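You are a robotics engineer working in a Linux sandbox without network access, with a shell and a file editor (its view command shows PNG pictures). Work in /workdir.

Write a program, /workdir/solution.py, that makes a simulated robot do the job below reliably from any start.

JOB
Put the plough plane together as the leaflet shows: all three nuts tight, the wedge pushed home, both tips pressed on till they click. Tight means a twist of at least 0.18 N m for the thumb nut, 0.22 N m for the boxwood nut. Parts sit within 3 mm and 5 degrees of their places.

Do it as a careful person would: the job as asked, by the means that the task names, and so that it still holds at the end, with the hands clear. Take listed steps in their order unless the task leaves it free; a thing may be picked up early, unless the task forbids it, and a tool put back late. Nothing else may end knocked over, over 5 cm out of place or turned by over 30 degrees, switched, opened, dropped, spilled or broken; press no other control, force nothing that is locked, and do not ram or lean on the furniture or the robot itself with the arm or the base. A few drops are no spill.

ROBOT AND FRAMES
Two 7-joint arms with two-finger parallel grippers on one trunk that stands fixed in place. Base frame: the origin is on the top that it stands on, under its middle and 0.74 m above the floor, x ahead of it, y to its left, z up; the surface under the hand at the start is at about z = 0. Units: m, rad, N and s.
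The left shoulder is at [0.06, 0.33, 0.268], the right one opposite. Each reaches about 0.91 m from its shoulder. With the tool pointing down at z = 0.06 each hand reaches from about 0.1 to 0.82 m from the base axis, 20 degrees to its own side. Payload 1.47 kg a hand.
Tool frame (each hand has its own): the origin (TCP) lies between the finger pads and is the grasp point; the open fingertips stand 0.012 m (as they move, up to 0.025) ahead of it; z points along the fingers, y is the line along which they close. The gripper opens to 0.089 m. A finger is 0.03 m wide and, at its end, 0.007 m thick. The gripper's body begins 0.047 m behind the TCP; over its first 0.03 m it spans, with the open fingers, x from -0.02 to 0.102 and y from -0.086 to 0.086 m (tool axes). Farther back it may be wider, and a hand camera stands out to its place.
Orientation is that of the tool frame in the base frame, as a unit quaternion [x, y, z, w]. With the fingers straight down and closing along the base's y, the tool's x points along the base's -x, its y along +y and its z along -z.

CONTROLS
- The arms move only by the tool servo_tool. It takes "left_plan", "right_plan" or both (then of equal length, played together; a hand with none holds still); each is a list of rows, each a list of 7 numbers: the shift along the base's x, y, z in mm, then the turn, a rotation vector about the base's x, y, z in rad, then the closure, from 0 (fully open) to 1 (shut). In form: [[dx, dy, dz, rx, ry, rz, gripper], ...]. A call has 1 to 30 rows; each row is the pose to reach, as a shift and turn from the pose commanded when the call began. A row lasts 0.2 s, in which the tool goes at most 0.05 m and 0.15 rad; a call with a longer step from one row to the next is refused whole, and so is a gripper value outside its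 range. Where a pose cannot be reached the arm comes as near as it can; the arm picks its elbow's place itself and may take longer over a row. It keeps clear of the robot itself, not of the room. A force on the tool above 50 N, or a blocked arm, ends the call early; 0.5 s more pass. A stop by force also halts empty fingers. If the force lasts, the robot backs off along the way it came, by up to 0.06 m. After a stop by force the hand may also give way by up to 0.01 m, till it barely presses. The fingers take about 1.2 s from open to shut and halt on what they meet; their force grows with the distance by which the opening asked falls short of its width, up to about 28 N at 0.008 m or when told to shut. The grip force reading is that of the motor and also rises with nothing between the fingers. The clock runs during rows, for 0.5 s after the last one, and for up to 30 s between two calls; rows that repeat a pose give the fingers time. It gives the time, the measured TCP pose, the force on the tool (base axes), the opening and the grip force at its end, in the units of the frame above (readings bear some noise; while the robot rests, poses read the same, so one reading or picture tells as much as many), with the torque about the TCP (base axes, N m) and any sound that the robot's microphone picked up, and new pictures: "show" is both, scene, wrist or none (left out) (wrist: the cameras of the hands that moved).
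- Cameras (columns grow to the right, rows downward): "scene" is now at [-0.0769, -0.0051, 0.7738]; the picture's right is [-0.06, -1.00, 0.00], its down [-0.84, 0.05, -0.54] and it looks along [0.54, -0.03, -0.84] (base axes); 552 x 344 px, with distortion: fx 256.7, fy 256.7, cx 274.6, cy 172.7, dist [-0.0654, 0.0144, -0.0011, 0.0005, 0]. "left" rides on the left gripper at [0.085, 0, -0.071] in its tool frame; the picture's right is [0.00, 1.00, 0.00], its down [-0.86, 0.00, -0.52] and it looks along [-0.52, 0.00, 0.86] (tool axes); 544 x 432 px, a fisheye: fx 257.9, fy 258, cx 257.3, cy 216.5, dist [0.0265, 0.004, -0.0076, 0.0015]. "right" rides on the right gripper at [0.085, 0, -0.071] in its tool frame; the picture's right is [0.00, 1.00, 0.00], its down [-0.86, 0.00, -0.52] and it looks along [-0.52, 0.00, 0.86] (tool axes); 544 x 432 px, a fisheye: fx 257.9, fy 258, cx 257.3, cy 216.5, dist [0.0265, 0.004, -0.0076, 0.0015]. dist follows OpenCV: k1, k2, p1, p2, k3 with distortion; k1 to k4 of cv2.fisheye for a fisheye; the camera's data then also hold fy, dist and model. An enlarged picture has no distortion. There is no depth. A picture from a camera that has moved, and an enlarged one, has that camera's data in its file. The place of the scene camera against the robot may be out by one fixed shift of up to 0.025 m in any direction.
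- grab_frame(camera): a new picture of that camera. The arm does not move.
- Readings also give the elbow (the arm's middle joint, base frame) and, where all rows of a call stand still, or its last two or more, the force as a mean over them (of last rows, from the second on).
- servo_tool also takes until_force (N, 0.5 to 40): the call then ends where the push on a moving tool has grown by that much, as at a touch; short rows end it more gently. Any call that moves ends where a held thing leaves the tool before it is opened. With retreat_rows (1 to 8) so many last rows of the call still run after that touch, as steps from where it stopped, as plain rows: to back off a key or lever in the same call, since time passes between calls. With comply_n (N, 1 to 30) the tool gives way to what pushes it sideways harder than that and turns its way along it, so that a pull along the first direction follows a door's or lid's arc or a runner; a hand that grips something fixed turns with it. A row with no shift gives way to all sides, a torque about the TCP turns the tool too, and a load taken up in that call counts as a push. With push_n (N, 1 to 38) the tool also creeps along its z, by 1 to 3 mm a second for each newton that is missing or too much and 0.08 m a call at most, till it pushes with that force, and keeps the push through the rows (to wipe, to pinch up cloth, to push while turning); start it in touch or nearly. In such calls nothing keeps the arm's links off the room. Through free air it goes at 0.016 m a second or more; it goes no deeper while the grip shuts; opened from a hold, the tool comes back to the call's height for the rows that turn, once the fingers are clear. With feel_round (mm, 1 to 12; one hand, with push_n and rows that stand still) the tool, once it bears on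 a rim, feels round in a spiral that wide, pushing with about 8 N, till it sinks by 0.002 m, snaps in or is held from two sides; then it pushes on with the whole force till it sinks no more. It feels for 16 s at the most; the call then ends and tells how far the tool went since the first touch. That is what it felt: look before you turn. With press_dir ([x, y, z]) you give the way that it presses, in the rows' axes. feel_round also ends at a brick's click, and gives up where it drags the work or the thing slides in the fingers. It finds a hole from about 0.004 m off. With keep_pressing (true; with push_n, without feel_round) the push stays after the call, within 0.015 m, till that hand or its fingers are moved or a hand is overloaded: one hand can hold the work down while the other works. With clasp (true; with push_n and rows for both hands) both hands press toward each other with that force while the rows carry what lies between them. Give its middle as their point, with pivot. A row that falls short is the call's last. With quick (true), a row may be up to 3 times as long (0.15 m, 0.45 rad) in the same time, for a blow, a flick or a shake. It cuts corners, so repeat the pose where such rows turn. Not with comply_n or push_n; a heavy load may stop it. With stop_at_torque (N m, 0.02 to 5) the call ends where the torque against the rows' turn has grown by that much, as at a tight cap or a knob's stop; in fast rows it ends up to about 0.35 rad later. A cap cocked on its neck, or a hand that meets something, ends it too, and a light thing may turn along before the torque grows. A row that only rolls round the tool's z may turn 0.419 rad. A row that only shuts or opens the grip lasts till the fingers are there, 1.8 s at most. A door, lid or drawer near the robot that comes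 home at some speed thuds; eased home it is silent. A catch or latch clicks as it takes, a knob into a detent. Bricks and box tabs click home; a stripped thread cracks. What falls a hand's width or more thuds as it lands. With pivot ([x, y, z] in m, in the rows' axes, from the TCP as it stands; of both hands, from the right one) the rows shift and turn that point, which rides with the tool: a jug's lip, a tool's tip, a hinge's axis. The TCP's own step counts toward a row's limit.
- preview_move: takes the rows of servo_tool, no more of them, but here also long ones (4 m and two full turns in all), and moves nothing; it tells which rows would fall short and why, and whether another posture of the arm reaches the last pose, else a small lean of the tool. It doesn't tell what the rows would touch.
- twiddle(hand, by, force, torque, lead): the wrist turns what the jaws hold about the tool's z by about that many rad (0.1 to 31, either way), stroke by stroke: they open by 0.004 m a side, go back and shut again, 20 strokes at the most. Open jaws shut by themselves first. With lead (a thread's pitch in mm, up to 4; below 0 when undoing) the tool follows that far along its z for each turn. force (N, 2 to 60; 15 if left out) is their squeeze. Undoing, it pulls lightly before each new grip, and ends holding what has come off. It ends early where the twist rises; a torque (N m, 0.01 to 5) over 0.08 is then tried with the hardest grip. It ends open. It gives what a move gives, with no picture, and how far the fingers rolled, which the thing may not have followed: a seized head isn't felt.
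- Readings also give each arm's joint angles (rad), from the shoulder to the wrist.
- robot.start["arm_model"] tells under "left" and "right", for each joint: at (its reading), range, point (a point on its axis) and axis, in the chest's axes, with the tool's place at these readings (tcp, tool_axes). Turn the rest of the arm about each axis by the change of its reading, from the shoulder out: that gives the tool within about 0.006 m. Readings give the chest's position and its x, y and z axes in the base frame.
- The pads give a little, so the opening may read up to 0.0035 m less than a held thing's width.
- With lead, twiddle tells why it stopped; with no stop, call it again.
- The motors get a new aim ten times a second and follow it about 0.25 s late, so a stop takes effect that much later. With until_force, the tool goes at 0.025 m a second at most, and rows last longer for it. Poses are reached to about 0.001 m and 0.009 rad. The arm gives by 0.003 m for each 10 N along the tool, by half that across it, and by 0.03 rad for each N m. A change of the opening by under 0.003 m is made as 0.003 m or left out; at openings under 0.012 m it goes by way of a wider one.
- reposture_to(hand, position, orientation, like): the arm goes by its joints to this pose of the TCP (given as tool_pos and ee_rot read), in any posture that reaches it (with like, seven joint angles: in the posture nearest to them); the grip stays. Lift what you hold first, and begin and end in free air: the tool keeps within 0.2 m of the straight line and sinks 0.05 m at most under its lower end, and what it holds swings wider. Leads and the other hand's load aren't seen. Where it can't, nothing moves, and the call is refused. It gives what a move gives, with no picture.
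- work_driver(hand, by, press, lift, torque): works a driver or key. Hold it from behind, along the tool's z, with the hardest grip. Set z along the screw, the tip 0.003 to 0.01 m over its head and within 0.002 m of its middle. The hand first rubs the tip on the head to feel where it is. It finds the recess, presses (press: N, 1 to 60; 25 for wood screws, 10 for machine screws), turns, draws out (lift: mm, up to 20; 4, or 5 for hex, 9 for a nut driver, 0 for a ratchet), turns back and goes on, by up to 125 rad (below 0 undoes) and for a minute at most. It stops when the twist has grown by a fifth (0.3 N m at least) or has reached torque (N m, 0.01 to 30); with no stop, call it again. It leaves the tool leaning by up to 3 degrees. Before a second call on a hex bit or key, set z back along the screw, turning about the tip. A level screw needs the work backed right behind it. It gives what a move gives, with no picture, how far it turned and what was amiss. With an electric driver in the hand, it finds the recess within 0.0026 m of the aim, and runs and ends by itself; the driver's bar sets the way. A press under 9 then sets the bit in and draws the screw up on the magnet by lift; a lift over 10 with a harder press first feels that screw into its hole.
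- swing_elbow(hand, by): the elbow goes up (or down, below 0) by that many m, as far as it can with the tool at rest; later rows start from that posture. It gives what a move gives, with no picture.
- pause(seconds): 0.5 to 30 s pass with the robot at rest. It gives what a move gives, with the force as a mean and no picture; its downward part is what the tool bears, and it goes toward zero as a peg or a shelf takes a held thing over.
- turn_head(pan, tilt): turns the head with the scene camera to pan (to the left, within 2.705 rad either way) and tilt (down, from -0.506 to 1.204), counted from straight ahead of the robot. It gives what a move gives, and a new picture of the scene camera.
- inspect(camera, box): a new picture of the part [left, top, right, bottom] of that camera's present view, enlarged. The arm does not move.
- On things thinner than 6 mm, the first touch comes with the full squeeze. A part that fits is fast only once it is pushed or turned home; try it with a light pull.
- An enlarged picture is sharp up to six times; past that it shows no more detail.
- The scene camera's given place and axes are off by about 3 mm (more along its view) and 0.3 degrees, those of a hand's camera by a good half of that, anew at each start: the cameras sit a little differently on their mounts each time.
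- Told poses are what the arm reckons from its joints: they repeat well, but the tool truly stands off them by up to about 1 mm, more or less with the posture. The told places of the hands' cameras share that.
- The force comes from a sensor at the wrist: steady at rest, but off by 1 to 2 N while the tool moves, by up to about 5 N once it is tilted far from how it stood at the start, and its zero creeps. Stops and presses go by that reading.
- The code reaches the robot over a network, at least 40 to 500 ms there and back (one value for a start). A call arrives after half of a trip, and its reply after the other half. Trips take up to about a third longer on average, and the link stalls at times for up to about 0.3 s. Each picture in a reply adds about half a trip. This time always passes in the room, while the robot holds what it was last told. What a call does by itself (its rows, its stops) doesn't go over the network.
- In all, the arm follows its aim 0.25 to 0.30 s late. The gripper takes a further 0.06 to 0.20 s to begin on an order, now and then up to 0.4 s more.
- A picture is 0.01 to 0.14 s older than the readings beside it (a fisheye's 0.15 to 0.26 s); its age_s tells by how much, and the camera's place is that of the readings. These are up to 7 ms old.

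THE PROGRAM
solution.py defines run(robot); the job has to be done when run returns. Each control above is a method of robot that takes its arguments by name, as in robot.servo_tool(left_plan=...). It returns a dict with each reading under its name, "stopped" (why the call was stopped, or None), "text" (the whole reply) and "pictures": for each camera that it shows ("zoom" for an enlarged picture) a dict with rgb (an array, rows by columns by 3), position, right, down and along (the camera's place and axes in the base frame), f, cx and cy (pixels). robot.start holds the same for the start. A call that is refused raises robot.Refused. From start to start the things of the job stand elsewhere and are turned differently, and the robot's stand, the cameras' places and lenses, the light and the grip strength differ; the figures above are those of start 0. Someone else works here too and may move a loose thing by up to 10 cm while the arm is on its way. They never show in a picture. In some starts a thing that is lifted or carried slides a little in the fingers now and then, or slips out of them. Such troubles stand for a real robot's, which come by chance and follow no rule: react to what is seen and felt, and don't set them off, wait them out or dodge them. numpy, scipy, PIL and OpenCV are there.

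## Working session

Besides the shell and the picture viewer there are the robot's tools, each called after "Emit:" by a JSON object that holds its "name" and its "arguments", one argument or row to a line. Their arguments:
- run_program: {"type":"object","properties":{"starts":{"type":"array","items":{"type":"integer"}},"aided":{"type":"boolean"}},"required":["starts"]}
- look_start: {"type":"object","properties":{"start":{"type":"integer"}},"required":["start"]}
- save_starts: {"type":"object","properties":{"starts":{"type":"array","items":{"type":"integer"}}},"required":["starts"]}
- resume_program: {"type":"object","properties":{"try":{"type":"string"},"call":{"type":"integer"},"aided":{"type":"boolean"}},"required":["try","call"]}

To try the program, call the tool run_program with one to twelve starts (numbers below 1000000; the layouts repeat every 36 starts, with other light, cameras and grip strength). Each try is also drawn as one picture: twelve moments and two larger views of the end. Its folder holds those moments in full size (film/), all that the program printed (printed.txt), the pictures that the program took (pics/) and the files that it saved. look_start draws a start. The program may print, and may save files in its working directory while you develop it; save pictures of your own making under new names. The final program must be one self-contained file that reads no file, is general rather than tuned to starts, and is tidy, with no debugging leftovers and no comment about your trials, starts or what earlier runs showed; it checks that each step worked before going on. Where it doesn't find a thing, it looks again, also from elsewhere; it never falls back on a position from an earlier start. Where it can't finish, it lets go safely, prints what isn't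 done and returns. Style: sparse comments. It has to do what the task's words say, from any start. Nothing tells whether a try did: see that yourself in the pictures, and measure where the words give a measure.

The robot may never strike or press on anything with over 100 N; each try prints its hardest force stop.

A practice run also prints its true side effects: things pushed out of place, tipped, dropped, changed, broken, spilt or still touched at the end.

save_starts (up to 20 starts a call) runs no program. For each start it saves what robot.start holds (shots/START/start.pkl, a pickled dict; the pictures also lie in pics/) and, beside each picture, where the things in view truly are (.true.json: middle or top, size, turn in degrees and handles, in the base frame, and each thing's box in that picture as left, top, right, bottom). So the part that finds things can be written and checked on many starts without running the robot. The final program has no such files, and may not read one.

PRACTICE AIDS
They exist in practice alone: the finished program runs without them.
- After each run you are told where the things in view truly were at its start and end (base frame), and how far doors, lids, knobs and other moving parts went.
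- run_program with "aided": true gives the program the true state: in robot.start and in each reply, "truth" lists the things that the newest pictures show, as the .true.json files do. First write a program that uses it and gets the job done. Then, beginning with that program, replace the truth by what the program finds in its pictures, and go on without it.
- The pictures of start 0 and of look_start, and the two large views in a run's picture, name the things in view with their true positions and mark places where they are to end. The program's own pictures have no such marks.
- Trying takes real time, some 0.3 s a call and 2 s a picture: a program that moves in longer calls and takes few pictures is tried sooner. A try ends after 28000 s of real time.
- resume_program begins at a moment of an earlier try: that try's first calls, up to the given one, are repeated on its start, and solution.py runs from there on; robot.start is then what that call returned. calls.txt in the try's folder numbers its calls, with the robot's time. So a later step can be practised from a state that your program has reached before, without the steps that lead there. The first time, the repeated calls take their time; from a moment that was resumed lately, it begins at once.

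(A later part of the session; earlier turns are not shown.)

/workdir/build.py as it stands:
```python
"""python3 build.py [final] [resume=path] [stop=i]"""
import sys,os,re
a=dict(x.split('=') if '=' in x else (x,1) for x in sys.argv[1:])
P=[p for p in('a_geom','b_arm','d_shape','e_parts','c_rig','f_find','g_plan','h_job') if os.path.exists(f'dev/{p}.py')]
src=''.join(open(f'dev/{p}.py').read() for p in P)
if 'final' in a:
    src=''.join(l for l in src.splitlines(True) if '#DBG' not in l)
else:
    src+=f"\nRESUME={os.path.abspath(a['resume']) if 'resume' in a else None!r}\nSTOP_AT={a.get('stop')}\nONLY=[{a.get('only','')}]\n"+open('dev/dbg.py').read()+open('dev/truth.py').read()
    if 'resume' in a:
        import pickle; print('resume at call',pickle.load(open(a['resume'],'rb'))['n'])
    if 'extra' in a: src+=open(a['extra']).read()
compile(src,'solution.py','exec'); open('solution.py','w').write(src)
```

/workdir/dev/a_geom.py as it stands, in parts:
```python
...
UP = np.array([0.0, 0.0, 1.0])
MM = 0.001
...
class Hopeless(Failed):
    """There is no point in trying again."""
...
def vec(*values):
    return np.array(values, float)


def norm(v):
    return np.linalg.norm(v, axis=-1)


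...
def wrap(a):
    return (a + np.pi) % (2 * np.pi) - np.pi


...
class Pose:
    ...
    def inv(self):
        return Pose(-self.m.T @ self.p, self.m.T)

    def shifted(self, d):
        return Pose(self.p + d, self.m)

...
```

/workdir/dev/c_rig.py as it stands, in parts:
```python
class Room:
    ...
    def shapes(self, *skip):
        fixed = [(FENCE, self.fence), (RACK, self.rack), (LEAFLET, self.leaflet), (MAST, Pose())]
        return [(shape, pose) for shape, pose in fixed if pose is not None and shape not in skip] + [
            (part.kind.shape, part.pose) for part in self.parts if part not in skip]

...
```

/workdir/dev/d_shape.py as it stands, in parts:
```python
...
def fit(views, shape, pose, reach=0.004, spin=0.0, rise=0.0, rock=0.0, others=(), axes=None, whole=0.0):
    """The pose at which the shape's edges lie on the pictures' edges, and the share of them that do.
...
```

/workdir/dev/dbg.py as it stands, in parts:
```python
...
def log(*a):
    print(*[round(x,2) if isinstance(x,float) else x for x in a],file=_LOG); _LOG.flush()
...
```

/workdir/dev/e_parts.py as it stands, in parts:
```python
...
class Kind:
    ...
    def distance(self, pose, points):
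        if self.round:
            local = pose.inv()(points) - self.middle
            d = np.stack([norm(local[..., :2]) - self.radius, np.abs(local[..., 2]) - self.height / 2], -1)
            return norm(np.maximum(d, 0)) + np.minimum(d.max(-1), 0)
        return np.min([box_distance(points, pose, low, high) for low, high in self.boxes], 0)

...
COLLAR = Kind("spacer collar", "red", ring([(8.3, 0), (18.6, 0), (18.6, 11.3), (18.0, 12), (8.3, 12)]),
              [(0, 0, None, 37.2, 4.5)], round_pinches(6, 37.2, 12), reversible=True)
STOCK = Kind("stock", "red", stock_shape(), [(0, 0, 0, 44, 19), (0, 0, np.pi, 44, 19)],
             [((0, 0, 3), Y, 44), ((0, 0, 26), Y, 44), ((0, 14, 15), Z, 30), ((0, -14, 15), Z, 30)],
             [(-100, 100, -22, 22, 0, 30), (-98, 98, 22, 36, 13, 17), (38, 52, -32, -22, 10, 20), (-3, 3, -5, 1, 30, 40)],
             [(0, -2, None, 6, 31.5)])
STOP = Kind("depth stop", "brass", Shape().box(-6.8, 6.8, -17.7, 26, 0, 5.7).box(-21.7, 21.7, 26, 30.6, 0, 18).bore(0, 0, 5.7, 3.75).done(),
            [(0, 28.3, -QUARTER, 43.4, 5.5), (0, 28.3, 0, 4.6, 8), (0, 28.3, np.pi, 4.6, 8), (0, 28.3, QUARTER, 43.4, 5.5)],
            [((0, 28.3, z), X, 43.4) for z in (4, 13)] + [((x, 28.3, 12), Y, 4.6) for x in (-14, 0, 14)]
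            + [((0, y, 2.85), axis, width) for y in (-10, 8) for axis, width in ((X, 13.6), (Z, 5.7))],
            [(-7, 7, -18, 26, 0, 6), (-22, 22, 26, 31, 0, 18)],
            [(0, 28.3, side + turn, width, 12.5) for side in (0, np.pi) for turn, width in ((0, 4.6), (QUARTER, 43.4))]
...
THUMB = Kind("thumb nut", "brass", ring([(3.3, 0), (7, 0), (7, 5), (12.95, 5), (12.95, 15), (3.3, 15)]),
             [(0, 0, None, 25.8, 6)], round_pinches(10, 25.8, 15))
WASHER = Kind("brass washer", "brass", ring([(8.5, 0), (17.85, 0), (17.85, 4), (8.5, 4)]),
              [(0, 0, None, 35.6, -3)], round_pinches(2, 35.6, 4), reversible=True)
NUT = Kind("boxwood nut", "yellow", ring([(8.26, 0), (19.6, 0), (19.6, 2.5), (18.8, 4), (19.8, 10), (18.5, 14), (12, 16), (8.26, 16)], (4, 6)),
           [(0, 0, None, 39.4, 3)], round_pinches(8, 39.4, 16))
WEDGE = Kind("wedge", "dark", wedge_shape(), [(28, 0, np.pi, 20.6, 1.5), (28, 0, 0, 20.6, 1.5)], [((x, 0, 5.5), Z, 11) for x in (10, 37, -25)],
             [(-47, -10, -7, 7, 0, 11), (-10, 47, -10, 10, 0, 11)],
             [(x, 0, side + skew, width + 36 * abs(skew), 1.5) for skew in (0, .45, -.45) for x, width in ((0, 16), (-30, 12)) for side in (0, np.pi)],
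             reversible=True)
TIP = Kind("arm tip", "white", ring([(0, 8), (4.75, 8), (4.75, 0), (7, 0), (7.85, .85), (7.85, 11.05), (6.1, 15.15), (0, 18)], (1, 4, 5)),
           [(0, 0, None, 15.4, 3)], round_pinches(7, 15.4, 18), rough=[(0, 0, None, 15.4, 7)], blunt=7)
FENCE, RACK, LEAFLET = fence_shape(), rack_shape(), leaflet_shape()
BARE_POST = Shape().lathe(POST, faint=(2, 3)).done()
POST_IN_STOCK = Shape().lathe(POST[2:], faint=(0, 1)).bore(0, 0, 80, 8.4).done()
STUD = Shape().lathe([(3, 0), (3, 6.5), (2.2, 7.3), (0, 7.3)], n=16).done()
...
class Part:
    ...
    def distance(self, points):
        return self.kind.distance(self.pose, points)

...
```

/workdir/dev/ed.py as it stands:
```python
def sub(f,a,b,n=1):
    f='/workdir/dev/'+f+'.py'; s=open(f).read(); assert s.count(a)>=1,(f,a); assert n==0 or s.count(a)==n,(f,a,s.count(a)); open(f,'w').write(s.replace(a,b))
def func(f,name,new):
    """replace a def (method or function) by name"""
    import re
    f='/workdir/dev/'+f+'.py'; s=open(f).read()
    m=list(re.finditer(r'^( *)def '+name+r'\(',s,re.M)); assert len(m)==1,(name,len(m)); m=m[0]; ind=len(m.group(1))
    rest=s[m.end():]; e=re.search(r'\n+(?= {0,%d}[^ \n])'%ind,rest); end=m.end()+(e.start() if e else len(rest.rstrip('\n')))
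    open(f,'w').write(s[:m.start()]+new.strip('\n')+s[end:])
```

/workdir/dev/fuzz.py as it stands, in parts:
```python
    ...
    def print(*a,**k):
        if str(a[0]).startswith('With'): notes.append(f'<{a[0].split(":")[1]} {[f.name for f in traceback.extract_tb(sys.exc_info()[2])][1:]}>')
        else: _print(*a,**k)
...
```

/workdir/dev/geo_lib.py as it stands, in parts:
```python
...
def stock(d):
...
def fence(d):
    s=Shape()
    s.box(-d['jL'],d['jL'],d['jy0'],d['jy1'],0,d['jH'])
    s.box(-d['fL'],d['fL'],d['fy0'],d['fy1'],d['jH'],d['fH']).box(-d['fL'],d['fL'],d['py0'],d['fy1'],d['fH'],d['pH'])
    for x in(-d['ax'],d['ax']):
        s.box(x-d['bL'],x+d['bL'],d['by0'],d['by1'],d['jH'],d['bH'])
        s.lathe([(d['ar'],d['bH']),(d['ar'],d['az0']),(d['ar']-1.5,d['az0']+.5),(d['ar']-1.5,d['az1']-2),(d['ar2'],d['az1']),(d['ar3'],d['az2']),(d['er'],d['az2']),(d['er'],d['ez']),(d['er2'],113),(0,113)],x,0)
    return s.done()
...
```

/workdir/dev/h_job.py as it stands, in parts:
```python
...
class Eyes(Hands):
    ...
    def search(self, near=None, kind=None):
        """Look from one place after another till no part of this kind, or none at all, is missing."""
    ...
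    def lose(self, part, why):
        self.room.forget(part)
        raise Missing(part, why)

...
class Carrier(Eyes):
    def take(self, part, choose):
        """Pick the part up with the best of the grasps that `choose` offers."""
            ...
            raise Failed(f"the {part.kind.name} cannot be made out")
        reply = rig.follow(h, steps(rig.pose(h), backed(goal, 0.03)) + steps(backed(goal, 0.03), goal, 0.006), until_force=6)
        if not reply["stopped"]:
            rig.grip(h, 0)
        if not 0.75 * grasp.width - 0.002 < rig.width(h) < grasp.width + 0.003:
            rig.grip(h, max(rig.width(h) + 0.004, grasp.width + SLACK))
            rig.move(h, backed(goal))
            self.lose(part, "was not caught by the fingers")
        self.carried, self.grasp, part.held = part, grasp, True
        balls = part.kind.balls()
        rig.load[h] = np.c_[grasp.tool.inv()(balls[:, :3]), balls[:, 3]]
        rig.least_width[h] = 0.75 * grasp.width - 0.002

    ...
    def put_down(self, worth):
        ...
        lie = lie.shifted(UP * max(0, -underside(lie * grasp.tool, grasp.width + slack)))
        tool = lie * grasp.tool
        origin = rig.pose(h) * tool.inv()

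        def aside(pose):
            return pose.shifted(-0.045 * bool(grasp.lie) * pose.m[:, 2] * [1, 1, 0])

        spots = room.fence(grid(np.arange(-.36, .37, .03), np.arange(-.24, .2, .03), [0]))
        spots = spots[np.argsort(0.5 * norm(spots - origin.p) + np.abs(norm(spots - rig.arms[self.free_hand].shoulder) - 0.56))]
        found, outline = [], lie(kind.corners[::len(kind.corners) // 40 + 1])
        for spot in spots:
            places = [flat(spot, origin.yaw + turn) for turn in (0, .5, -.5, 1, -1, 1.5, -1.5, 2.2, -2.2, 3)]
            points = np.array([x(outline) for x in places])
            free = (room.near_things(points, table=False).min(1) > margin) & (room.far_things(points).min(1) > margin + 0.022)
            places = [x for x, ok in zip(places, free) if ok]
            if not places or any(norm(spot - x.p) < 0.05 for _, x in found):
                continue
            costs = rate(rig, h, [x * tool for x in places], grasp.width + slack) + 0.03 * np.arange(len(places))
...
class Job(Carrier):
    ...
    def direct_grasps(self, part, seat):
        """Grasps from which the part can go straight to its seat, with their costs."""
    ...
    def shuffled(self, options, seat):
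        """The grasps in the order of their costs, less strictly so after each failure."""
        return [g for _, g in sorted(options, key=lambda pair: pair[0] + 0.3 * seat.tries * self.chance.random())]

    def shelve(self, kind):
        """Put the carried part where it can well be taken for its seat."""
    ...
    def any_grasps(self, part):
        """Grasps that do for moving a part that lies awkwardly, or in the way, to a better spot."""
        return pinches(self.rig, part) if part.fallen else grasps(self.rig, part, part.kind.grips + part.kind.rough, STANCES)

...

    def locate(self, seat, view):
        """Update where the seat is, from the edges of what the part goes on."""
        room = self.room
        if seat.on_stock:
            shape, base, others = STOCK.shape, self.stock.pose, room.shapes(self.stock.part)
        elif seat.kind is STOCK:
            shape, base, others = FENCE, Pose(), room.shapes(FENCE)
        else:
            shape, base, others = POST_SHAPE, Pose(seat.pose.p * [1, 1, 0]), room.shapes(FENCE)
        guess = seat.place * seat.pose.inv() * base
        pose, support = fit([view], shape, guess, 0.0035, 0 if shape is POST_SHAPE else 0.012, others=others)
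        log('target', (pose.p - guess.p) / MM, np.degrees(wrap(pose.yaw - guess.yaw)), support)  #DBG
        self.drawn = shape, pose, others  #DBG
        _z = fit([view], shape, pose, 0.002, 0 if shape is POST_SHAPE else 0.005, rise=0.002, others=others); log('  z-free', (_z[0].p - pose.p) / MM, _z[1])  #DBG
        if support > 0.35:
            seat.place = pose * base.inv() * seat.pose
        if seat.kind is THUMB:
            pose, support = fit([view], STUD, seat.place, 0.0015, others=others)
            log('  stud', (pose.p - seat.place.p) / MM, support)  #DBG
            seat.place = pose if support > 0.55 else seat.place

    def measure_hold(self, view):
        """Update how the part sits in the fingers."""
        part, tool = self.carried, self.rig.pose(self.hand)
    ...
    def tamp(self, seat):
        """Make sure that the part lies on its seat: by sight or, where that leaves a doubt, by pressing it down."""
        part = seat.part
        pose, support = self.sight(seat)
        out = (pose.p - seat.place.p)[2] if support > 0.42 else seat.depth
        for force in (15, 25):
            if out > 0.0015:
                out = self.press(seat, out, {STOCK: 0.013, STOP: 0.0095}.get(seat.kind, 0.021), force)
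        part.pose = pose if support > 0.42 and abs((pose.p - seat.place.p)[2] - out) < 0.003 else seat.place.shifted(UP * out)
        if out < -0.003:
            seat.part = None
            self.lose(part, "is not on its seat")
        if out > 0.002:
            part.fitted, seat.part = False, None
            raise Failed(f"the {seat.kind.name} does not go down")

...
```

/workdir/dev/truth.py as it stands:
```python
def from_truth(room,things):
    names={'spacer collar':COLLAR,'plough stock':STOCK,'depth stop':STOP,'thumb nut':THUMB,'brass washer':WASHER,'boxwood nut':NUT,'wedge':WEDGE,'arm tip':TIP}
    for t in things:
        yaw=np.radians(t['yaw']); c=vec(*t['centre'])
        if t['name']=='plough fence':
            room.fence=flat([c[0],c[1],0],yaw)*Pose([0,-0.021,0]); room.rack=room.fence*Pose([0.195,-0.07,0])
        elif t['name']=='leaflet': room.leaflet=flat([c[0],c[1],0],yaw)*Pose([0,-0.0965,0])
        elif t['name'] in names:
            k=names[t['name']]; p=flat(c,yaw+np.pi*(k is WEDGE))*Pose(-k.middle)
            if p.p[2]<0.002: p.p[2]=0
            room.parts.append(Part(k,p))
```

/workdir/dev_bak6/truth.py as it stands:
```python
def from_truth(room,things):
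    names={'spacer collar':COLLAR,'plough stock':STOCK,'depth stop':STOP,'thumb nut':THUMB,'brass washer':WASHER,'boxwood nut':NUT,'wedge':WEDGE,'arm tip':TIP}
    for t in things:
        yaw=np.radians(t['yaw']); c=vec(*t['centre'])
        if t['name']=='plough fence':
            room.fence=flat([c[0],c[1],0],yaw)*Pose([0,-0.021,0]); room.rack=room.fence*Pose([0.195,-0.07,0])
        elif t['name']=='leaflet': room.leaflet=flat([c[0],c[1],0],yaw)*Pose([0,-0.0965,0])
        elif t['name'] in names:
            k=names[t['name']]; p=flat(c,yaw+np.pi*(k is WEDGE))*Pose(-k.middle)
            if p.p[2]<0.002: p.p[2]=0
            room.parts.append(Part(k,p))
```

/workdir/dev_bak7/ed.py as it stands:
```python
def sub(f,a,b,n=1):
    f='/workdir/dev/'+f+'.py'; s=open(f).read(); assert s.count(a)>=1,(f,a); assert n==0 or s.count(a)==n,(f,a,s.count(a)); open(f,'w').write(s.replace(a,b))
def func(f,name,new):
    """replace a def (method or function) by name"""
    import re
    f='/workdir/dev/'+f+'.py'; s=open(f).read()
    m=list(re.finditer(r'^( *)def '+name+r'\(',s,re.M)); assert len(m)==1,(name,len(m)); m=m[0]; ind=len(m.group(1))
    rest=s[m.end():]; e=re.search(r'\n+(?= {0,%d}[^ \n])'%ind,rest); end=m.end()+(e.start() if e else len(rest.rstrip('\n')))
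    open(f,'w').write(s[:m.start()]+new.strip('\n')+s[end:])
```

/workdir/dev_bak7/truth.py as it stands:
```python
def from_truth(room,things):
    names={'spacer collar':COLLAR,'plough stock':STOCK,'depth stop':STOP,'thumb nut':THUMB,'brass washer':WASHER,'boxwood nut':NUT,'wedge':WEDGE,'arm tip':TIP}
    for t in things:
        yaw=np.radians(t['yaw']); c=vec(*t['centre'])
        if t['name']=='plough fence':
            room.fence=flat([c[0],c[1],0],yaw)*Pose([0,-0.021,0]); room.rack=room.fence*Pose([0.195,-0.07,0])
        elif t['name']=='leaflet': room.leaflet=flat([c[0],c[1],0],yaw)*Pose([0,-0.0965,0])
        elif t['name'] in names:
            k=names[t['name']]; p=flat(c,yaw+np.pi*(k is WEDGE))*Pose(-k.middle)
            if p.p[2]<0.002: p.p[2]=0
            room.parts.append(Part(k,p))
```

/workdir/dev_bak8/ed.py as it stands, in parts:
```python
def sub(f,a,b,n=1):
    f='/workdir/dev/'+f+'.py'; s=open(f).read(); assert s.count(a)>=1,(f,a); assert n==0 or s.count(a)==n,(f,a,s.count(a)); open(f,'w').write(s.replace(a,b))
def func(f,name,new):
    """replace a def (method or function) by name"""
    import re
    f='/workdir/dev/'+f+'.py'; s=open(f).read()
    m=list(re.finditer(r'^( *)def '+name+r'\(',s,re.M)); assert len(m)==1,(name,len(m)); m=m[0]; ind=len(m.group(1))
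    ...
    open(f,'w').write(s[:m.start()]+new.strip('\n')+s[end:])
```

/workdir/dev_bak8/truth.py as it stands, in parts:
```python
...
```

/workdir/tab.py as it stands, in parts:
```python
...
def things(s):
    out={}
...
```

View /tmp/m.png

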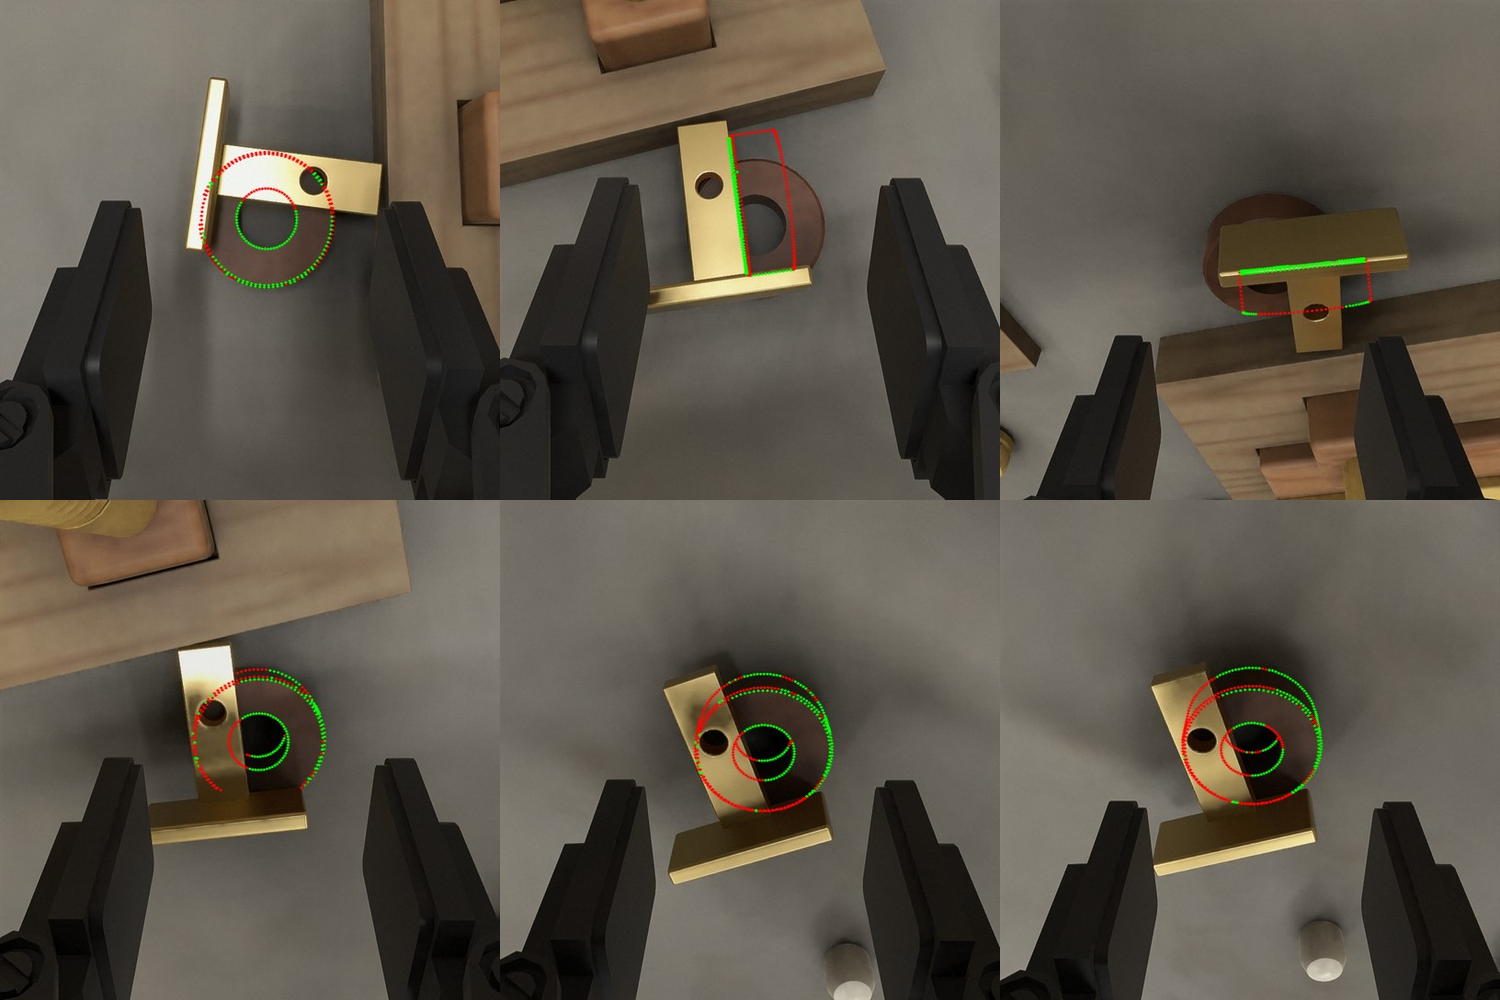

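```bash
cd /workdir && export OMP_NUM_THREADS=1 && cat > /tmp/e1.py <<'E'
exec(open('/workdir/dev/ed.py').read())
func('h_job','locate','''
    def locate(self, seat, view):
        """Update where the seat is, from the edges of what the part goes on."""
        room, post = self.room, Pose(seat.pose.p * [1, 1, 0])
        if seat.on_stock:
            shape, base, spin, others = STOCK.shape, self.stock.pose, 0.012, room.shapes(self.stock.part)
        elif seat.kind is STOCK:
            shape, base, spin, others = FENCE, Pose(), 0.012, room.shapes(FENCE)
        elif seat.kind is COLLAR:
            shape, base, spin, others = BARE_POST, post, 0, room.shapes(FENCE)
        else:
            shape, base, spin, others = POST_IN_STOCK, post, 0, room.shapes(FENCE, self.stock.part)
        guess = seat.place * seat.pose.inv() * base
        pose, support = fit([view], shape, guess, 0.0035, spin, others=others)
        log('target', (pose.p - guess.p) / MM, np.degrees(wrap(pose.yaw - guess.yaw)), support)  #DBG
        self.drawn = shape, pose, others  #DBG
        if support > 0.35:
            seat.place = pose * base.inv() * seat.pose
        if seat.kind is THUMB:
            pose, support = fit([view], STUD, seat.place, 0.0015, others=others)
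            log('  stud', (pose.p - seat.place.p) / MM, support)  #DBG
            seat.place = pose if support > 0.55 else seat.place
''')
sub('h_job','self.carried, self.grasp, part.held = part, grasp, True','self.carried, self.grasp, part.held, part.moved = part, grasp, True, True')
E
python3 /tmp/e1.py; cat /tmp/wloc.py; cat > /tmp/near.py <<'E'
PIECES=('a_geom','b_arm','d_shape','e_parts')
exec(open('/workdir/dev/lib.py').read())
from tab import things
K={'arm tip':TIP,'boxwood nut':NUT,'brass washer':WASHER,'depth stop':STOP,'plough stock':STOCK,'spacer collar':COLLAR,'thumb nut':THUMB,'wedge':WEDGE}
for s in range(36):
    T=things(s); st=[t for t in T if t['name']=='depth stop']
    if not st: print(s,'no stop'); continue
    st=st[0]
    d=sorted((round(1000*float(norm((vec(*t['centre'])-vec(*st['centre']))[:2])-K[t['name']].radius*(K[t['name']].round))),t['name']) for t in T if t['name'] in K and t is not st)
    print(s,'z',st['foot_top_z'],'tilt',st['tilt'],d[:2], 'others', [(t['name'],t['tilt'],t['foot_top_z']) for t in T if t['name'] in K and t is not st and (t['tilt']>2 or (t['foot_top_z'][0]>0.002 and t['name']!='brass washer'))])
E
python3 /tmp/near.py
```

```text
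exec(open('/workdir/dev/lib.py').read())
import re,os
RIM=Shape().lathe([(7.6,80)]+POST[3:],faint=(0,1)).bore(0,0,80,8.4); RIM.edges=[e for e in RIM.edges if e[0][2]>0.01]; RIM=RIM.done()
rows=[]
for r in sorted(glob.glob('runs/04[89]_*')+glob.glob('runs/051_*')):
    fs=sorted(glob.glob(r+'/o*_bring.jpg')); gs=sorted(glob.glob(r+'/o*_gap.jpg'))
    for f in fs:
        n=re.search(r'o(\d+)_',f).group(1); v=loadv(f'{r}/v{n}.pkl')
        held=[p for p in v.parts if p[2]]
        if not held or held[0][0] is not WASHER: continue
        g=next((x for x in gs if os.path.basename(x)>os.path.basename(f)),None)
        m=re.search(r'o(\d+)_',g).group(1); w=loadv(f'{r}/v{m}.pkl')
        if int(m)-int(n)>25: continue
        fence=v.room[0]; wp=held[0][1]
        wp=fit([v],WASHER.shape,wp,0.004,rise=0.002)[0]
        base=min((fence*Pose([x,0,0]) for x in (-.06,.06)),key=lambda b:norm((b.p-wp.p)[:2]))
        stock=[p for p in v.parts if p[0] is STOCK][0][1]
        oth=lambda view,skip:[(k.shape,wp if h else p) for k,p,h,f in view.parts if k is not skip]
        hd=level(heading(v.tool.m[:,0]))
        ref,s0=fit([w],POST_SHAPE,base,0.0035,others=oth(w,None))
        a,s1=fit([v],POST_SHAPE,base,0.0035,others=oth(v,None))
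        b,s2=fit([v],STOCK.shape,stock,0.0035,0.012,others=oth(v,STOCK)+[(FENCE,fence)])
        side=np.sign(fence.inv()(base.p)[0]); bp=b([side*.06,0.002,0])
        c,s3=fit([v],RIM,base,0.0035,others=oth(v,STOCK))
        d,s4=fit([v],POST_SHAPE,Pose(bp*[1,1,0]),0.0008,others=oth(v,None))
        e=lambda p:((p-ref.p)@hd/MM,(p-ref.p)@np.cross(UP,hd)/MM)
        row=[v.tool.tilt,s0,s1,s2,s3,*e(base.p),*e(a.p),*e(bp),*e(c.p),*e(d.p)]
        rows.append(row); print(r[5:],n,np.array(row),flush=True)
R=np.array(rows); np.save('/tmp/wloc.npy',R)
for name,sel in (('up',R[:,0]<0.1),('lean',R[:,0]>0.1)):
    print(name,sel.sum(),'mean',R[sel,5:].mean(0),'sd',R[sel,5:].std(0),'max',np.abs(R[sel,5:]).max(0))
0 z [0.0, 0.018] tilt 0 [(19, 'boxwood nut'), (99, 'arm tip')] others []
1 z [0.0, 0.03] tilt 16 [(24, 'brass washer'), (63, 'brass washer')] others []
2 z [-0.007, 0.037] tilt 29 [(21, 'thumb nut'), (138, 'arm tip')] others []
3 z [0.0, 0.018] tilt 0 [(106, 'brass washer'), (130, 'boxwood nut')] others []
4 z [0.0, 0.018] tilt 0 [(77, 'brass washer'), (118, 'boxwood nut')] others []
5 z [0.0, 0.018] tilt 0 [(100, 'thumb nut'), (104, 'boxwood nut')] others []
6 z [0.0, 0.018] tilt 0 [(69, 'boxwood nut'), (123, 'arm tip')] others []
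7 z [0.0, 0.018] tilt 0 [(46, 'boxwood nut'), (59, 'arm tip')] others []
8 z [-0.006, 0.033] tilt 23 [(28, 'boxwood nut'), (153, 'thumb nut')] others []
9 z [-0.006, 0.033] tilt 23 [(24, 'arm tip'), (29, 'boxwood nut')] others []
10 z [0.0, 0.033] tilt 19 [(18, 'brass washer'), (26, 'spacer collar')] others []
11 z [0.0, 0.018] tilt 0 [(18, 'arm tip'), (65, 'brass washer')] others []
12 z [0.0, 0.018] tilt 0 [(59, 'brass washer'), (84, 'brass washer')] others []
13 z [0.0, 0.018] tilt 0 [(53, 'boxwood nut'), (53, 'spacer collar')] others []
14 z [0.0, 0.018] tilt 0 [(97, 'boxwood nut'), (112, 'wedge')] others []
15 z [0.0, 0.018] tilt 0 [(23, 'arm tip'), (78, 'thumb nut')] others []
16 z [0.0, 0.018] tilt 0 [(65, 'arm tip'), (114, 'brass washer')] others []
17 z [0.017, 0.035] tilt 0 [(34, 'brass washer'), (86, 'brass washer')] others []
18 z [0.0, 0.018] tilt 0 [(106, 'spacer collar'), (125, 'arm tip')] others []
19 z [0.0, 0.018] tilt 0 [(113, 'brass washer'), (159, 'brass washer')] others []
20 z [0.0, 0.018] tilt 0 [(76, 'brass washer'), (95, 'brass washer')] others []
21 z [0.0, 0.018] tilt 0 [(86, 'arm tip'), (105, 'brass washer')] others []
22 z [0.0, 0.018] tilt 0 [(72, 'boxwood nut'), (138, 'boxwood nut')] others []
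23 z [0.0, 0.018] tilt 0 [(63, 'arm tip'), (64, 'thumb nut')] others []
24 z [0.0, 0.018] tilt 0 [(47, 'arm tip'), (53, 'arm tip')] others []
25 z [0.0, 0.018] tilt 0 [(45, 'brass washer'), (100, 'brass washer')] others []
26 z [0.0, 0.018] tilt 0 [(106, 'brass washer'), (149, 'brass washer')] others []
27 z [0.0, 0.018] tilt 0 [(82, 'thumb nut'), (141, 'boxwood nut')] others []
28 z [0.0, 0.018] tilt 0 [(119, 'arm tip'), (179, 'boxwood nut')] others []
29 z [0.012, 0.03] tilt 0 [(-6, 'spacer collar'), (113, 'arm tip')] others []
30 z [0.0, 0.018] tilt 0 [(37, 'thumb nut'), (87, 'boxwood nut')] others []
31 z [0.0, 0.018] tilt 0 [(123, 'arm tip'), (208, 'thumb nut')] others []
32 z [0.0, 0.018] tilt 0 [(73, 'brass washer'), (81, 'boxwood nut')] others []
33 z [0.0, 0.018] tilt 0 [(101, 'brass washer'), (127, 'brass washer')] others []
34 z [0.0, 0.018] tilt 0 [(64, 'arm tip'), (132, 'boxwood nut')] others []
35 z [0.0, 0.039] tilt 28 [(11, 'thumb nut'), (60, 'arm tip')] others []
```

```bash
cd /workdir && export OMP_NUM_THREADS=1 && cat > /tmp/e2.py <<'E'
exec(open('/workdir/dev/ed.py').read())
func('h_job','pick','''
    def move_aside(self, part, seat):
        self.take(part, lambda: self.shuffled(self.any_grasps(part), seat))
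        self.shelve(part.kind)

    def pick(self, seat):
        """Get a part for this seat into a hand, or at least nearer to that."""
        room, kind = self.room, seat.kind
        if not any(p.kind is kind and not p.fitted for p in room.parts):
            self.search(kind=kind)
        loose = [p for p in room.parts if not p.fitted]
        part = min((p for p in loose if p.kind is kind), key=lambda p: norm(p.pose.p - room.fence.p), default=None)
        # The depth stop can lie flat on another part, which hardly shows from afar.
        covers = [p for p in loose if p.kind is STOP and not p.moved]
        if part is None and covers:
            place = covers[0].middle * [1, 1, 0]
            self.move_aside(covers[0], seat)
            return self.search(place, kind)
        if part is None:
            raise Hopeless(f"no {kind.name} is to be seen")
        apart = {p: p.distance(part.corners).min() for p in loose if p is not part}
        neighbours = sorted((p for p in apart if apart[p] < 0.04), key=apart.get)
        leaning = [p for p in neighbours if apart[p] < (0.008 if p in covers else 0.005 if p.pose.tilt > 0.06 else -1) and self.any_grasps(p)]
        direct = self.direct_grasps(part, seat)
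        log('== pick', kind.name, part.pose.p, [(round(c, 2), g.hand, g.stance[1:]) for c, g in direct[:2]], 'leaning', [(p.kind.name, apart[p]) for p in leaning])  #DBG
        if direct and part.pose.tilt < 0.06 and not leaning:
            return self.take(part, lambda: self.shuffled(self.direct_grasps(part, seat), seat))
        movable = next((p for p in [*leaning, part, *neighbours] if self.any_grasps(p)), None)
        if movable is None:
            self.lose(part, "lies where no hand can get at it")
        self.move_aside(movable, seat)
''')
sub('h_job','''        spots = spots[np.argsort(0.5 * norm(spots - origin.p) + np.abs(norm(spots - rig.arms[self.free_hand].shoulder) - 0.56))]
''','''        spots = spots[norm((spots - origin.p)[:, :2]) > 0.07]
        spots = spots[np.argsort(0.5 * norm(spots - origin.p) + np.abs(norm(spots - rig.arms[self.free_hand].shoulder) - 0.56))]
''')
sub('h_job','''        out = (pose.p - seat.place.p)[2] if support > 0.42 else seat.depth
''','''        seen = (pose.p - seat.place.p)[2] if support > 0.42 else -np.inf
        out = seen if seen > -0.002 else seat.depth
''')
sub('h_job','''        part.pose = pose if support > 0.42 and abs((pose.p - seat.place.p)[2] - out) < 0.003 else seat.place.shifted(UP * out)
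''','''        part.pose = pose if abs(seen - out) < 0.003 else seat.place.shifted(UP * out)
''')
E
python3 /tmp/e2.py; grep -n POST_SHAPE dev/*.py; time python3 dev/mock.py 29 1 35 10 2>&1 | tail -40
```

```text
29 t471 n192 j1 cpu27 (np.float64(0.027), 'boxwood nut', 'left', 'travel') Fdel l r0.15 l l/4.2 l l l/5.2 Fl/5.2 l l l 
1 t446 n182 j2 cpu19 (np.float64(0.031), 'boxwood nut', 'left', 'travel') r r r r r/4.2 r r0.3 r/5.2 Fr/5.2 r r r 
35 t430 n176 j1 cpu21 (np.float64(0.014), 'brass washer', 'left', 'travel') r r r r0.15 l/4.2 r r0.3 l/5.2 l/5.2 r r r 
10 t485 n199 j0 cpu26 (np.float64(0.013), 'wedge', 'right', 'travel') l Fdel l l l/4.2 l l l/5.2 Fl/5.2 Fl l l0.15 
real	1m33.408s
user	1m32.769s
sys	0m0.611s
```

```bash
cd /workdir && python3 build.py && cp -r dev dev_bak9
```

```text
(no output)
```

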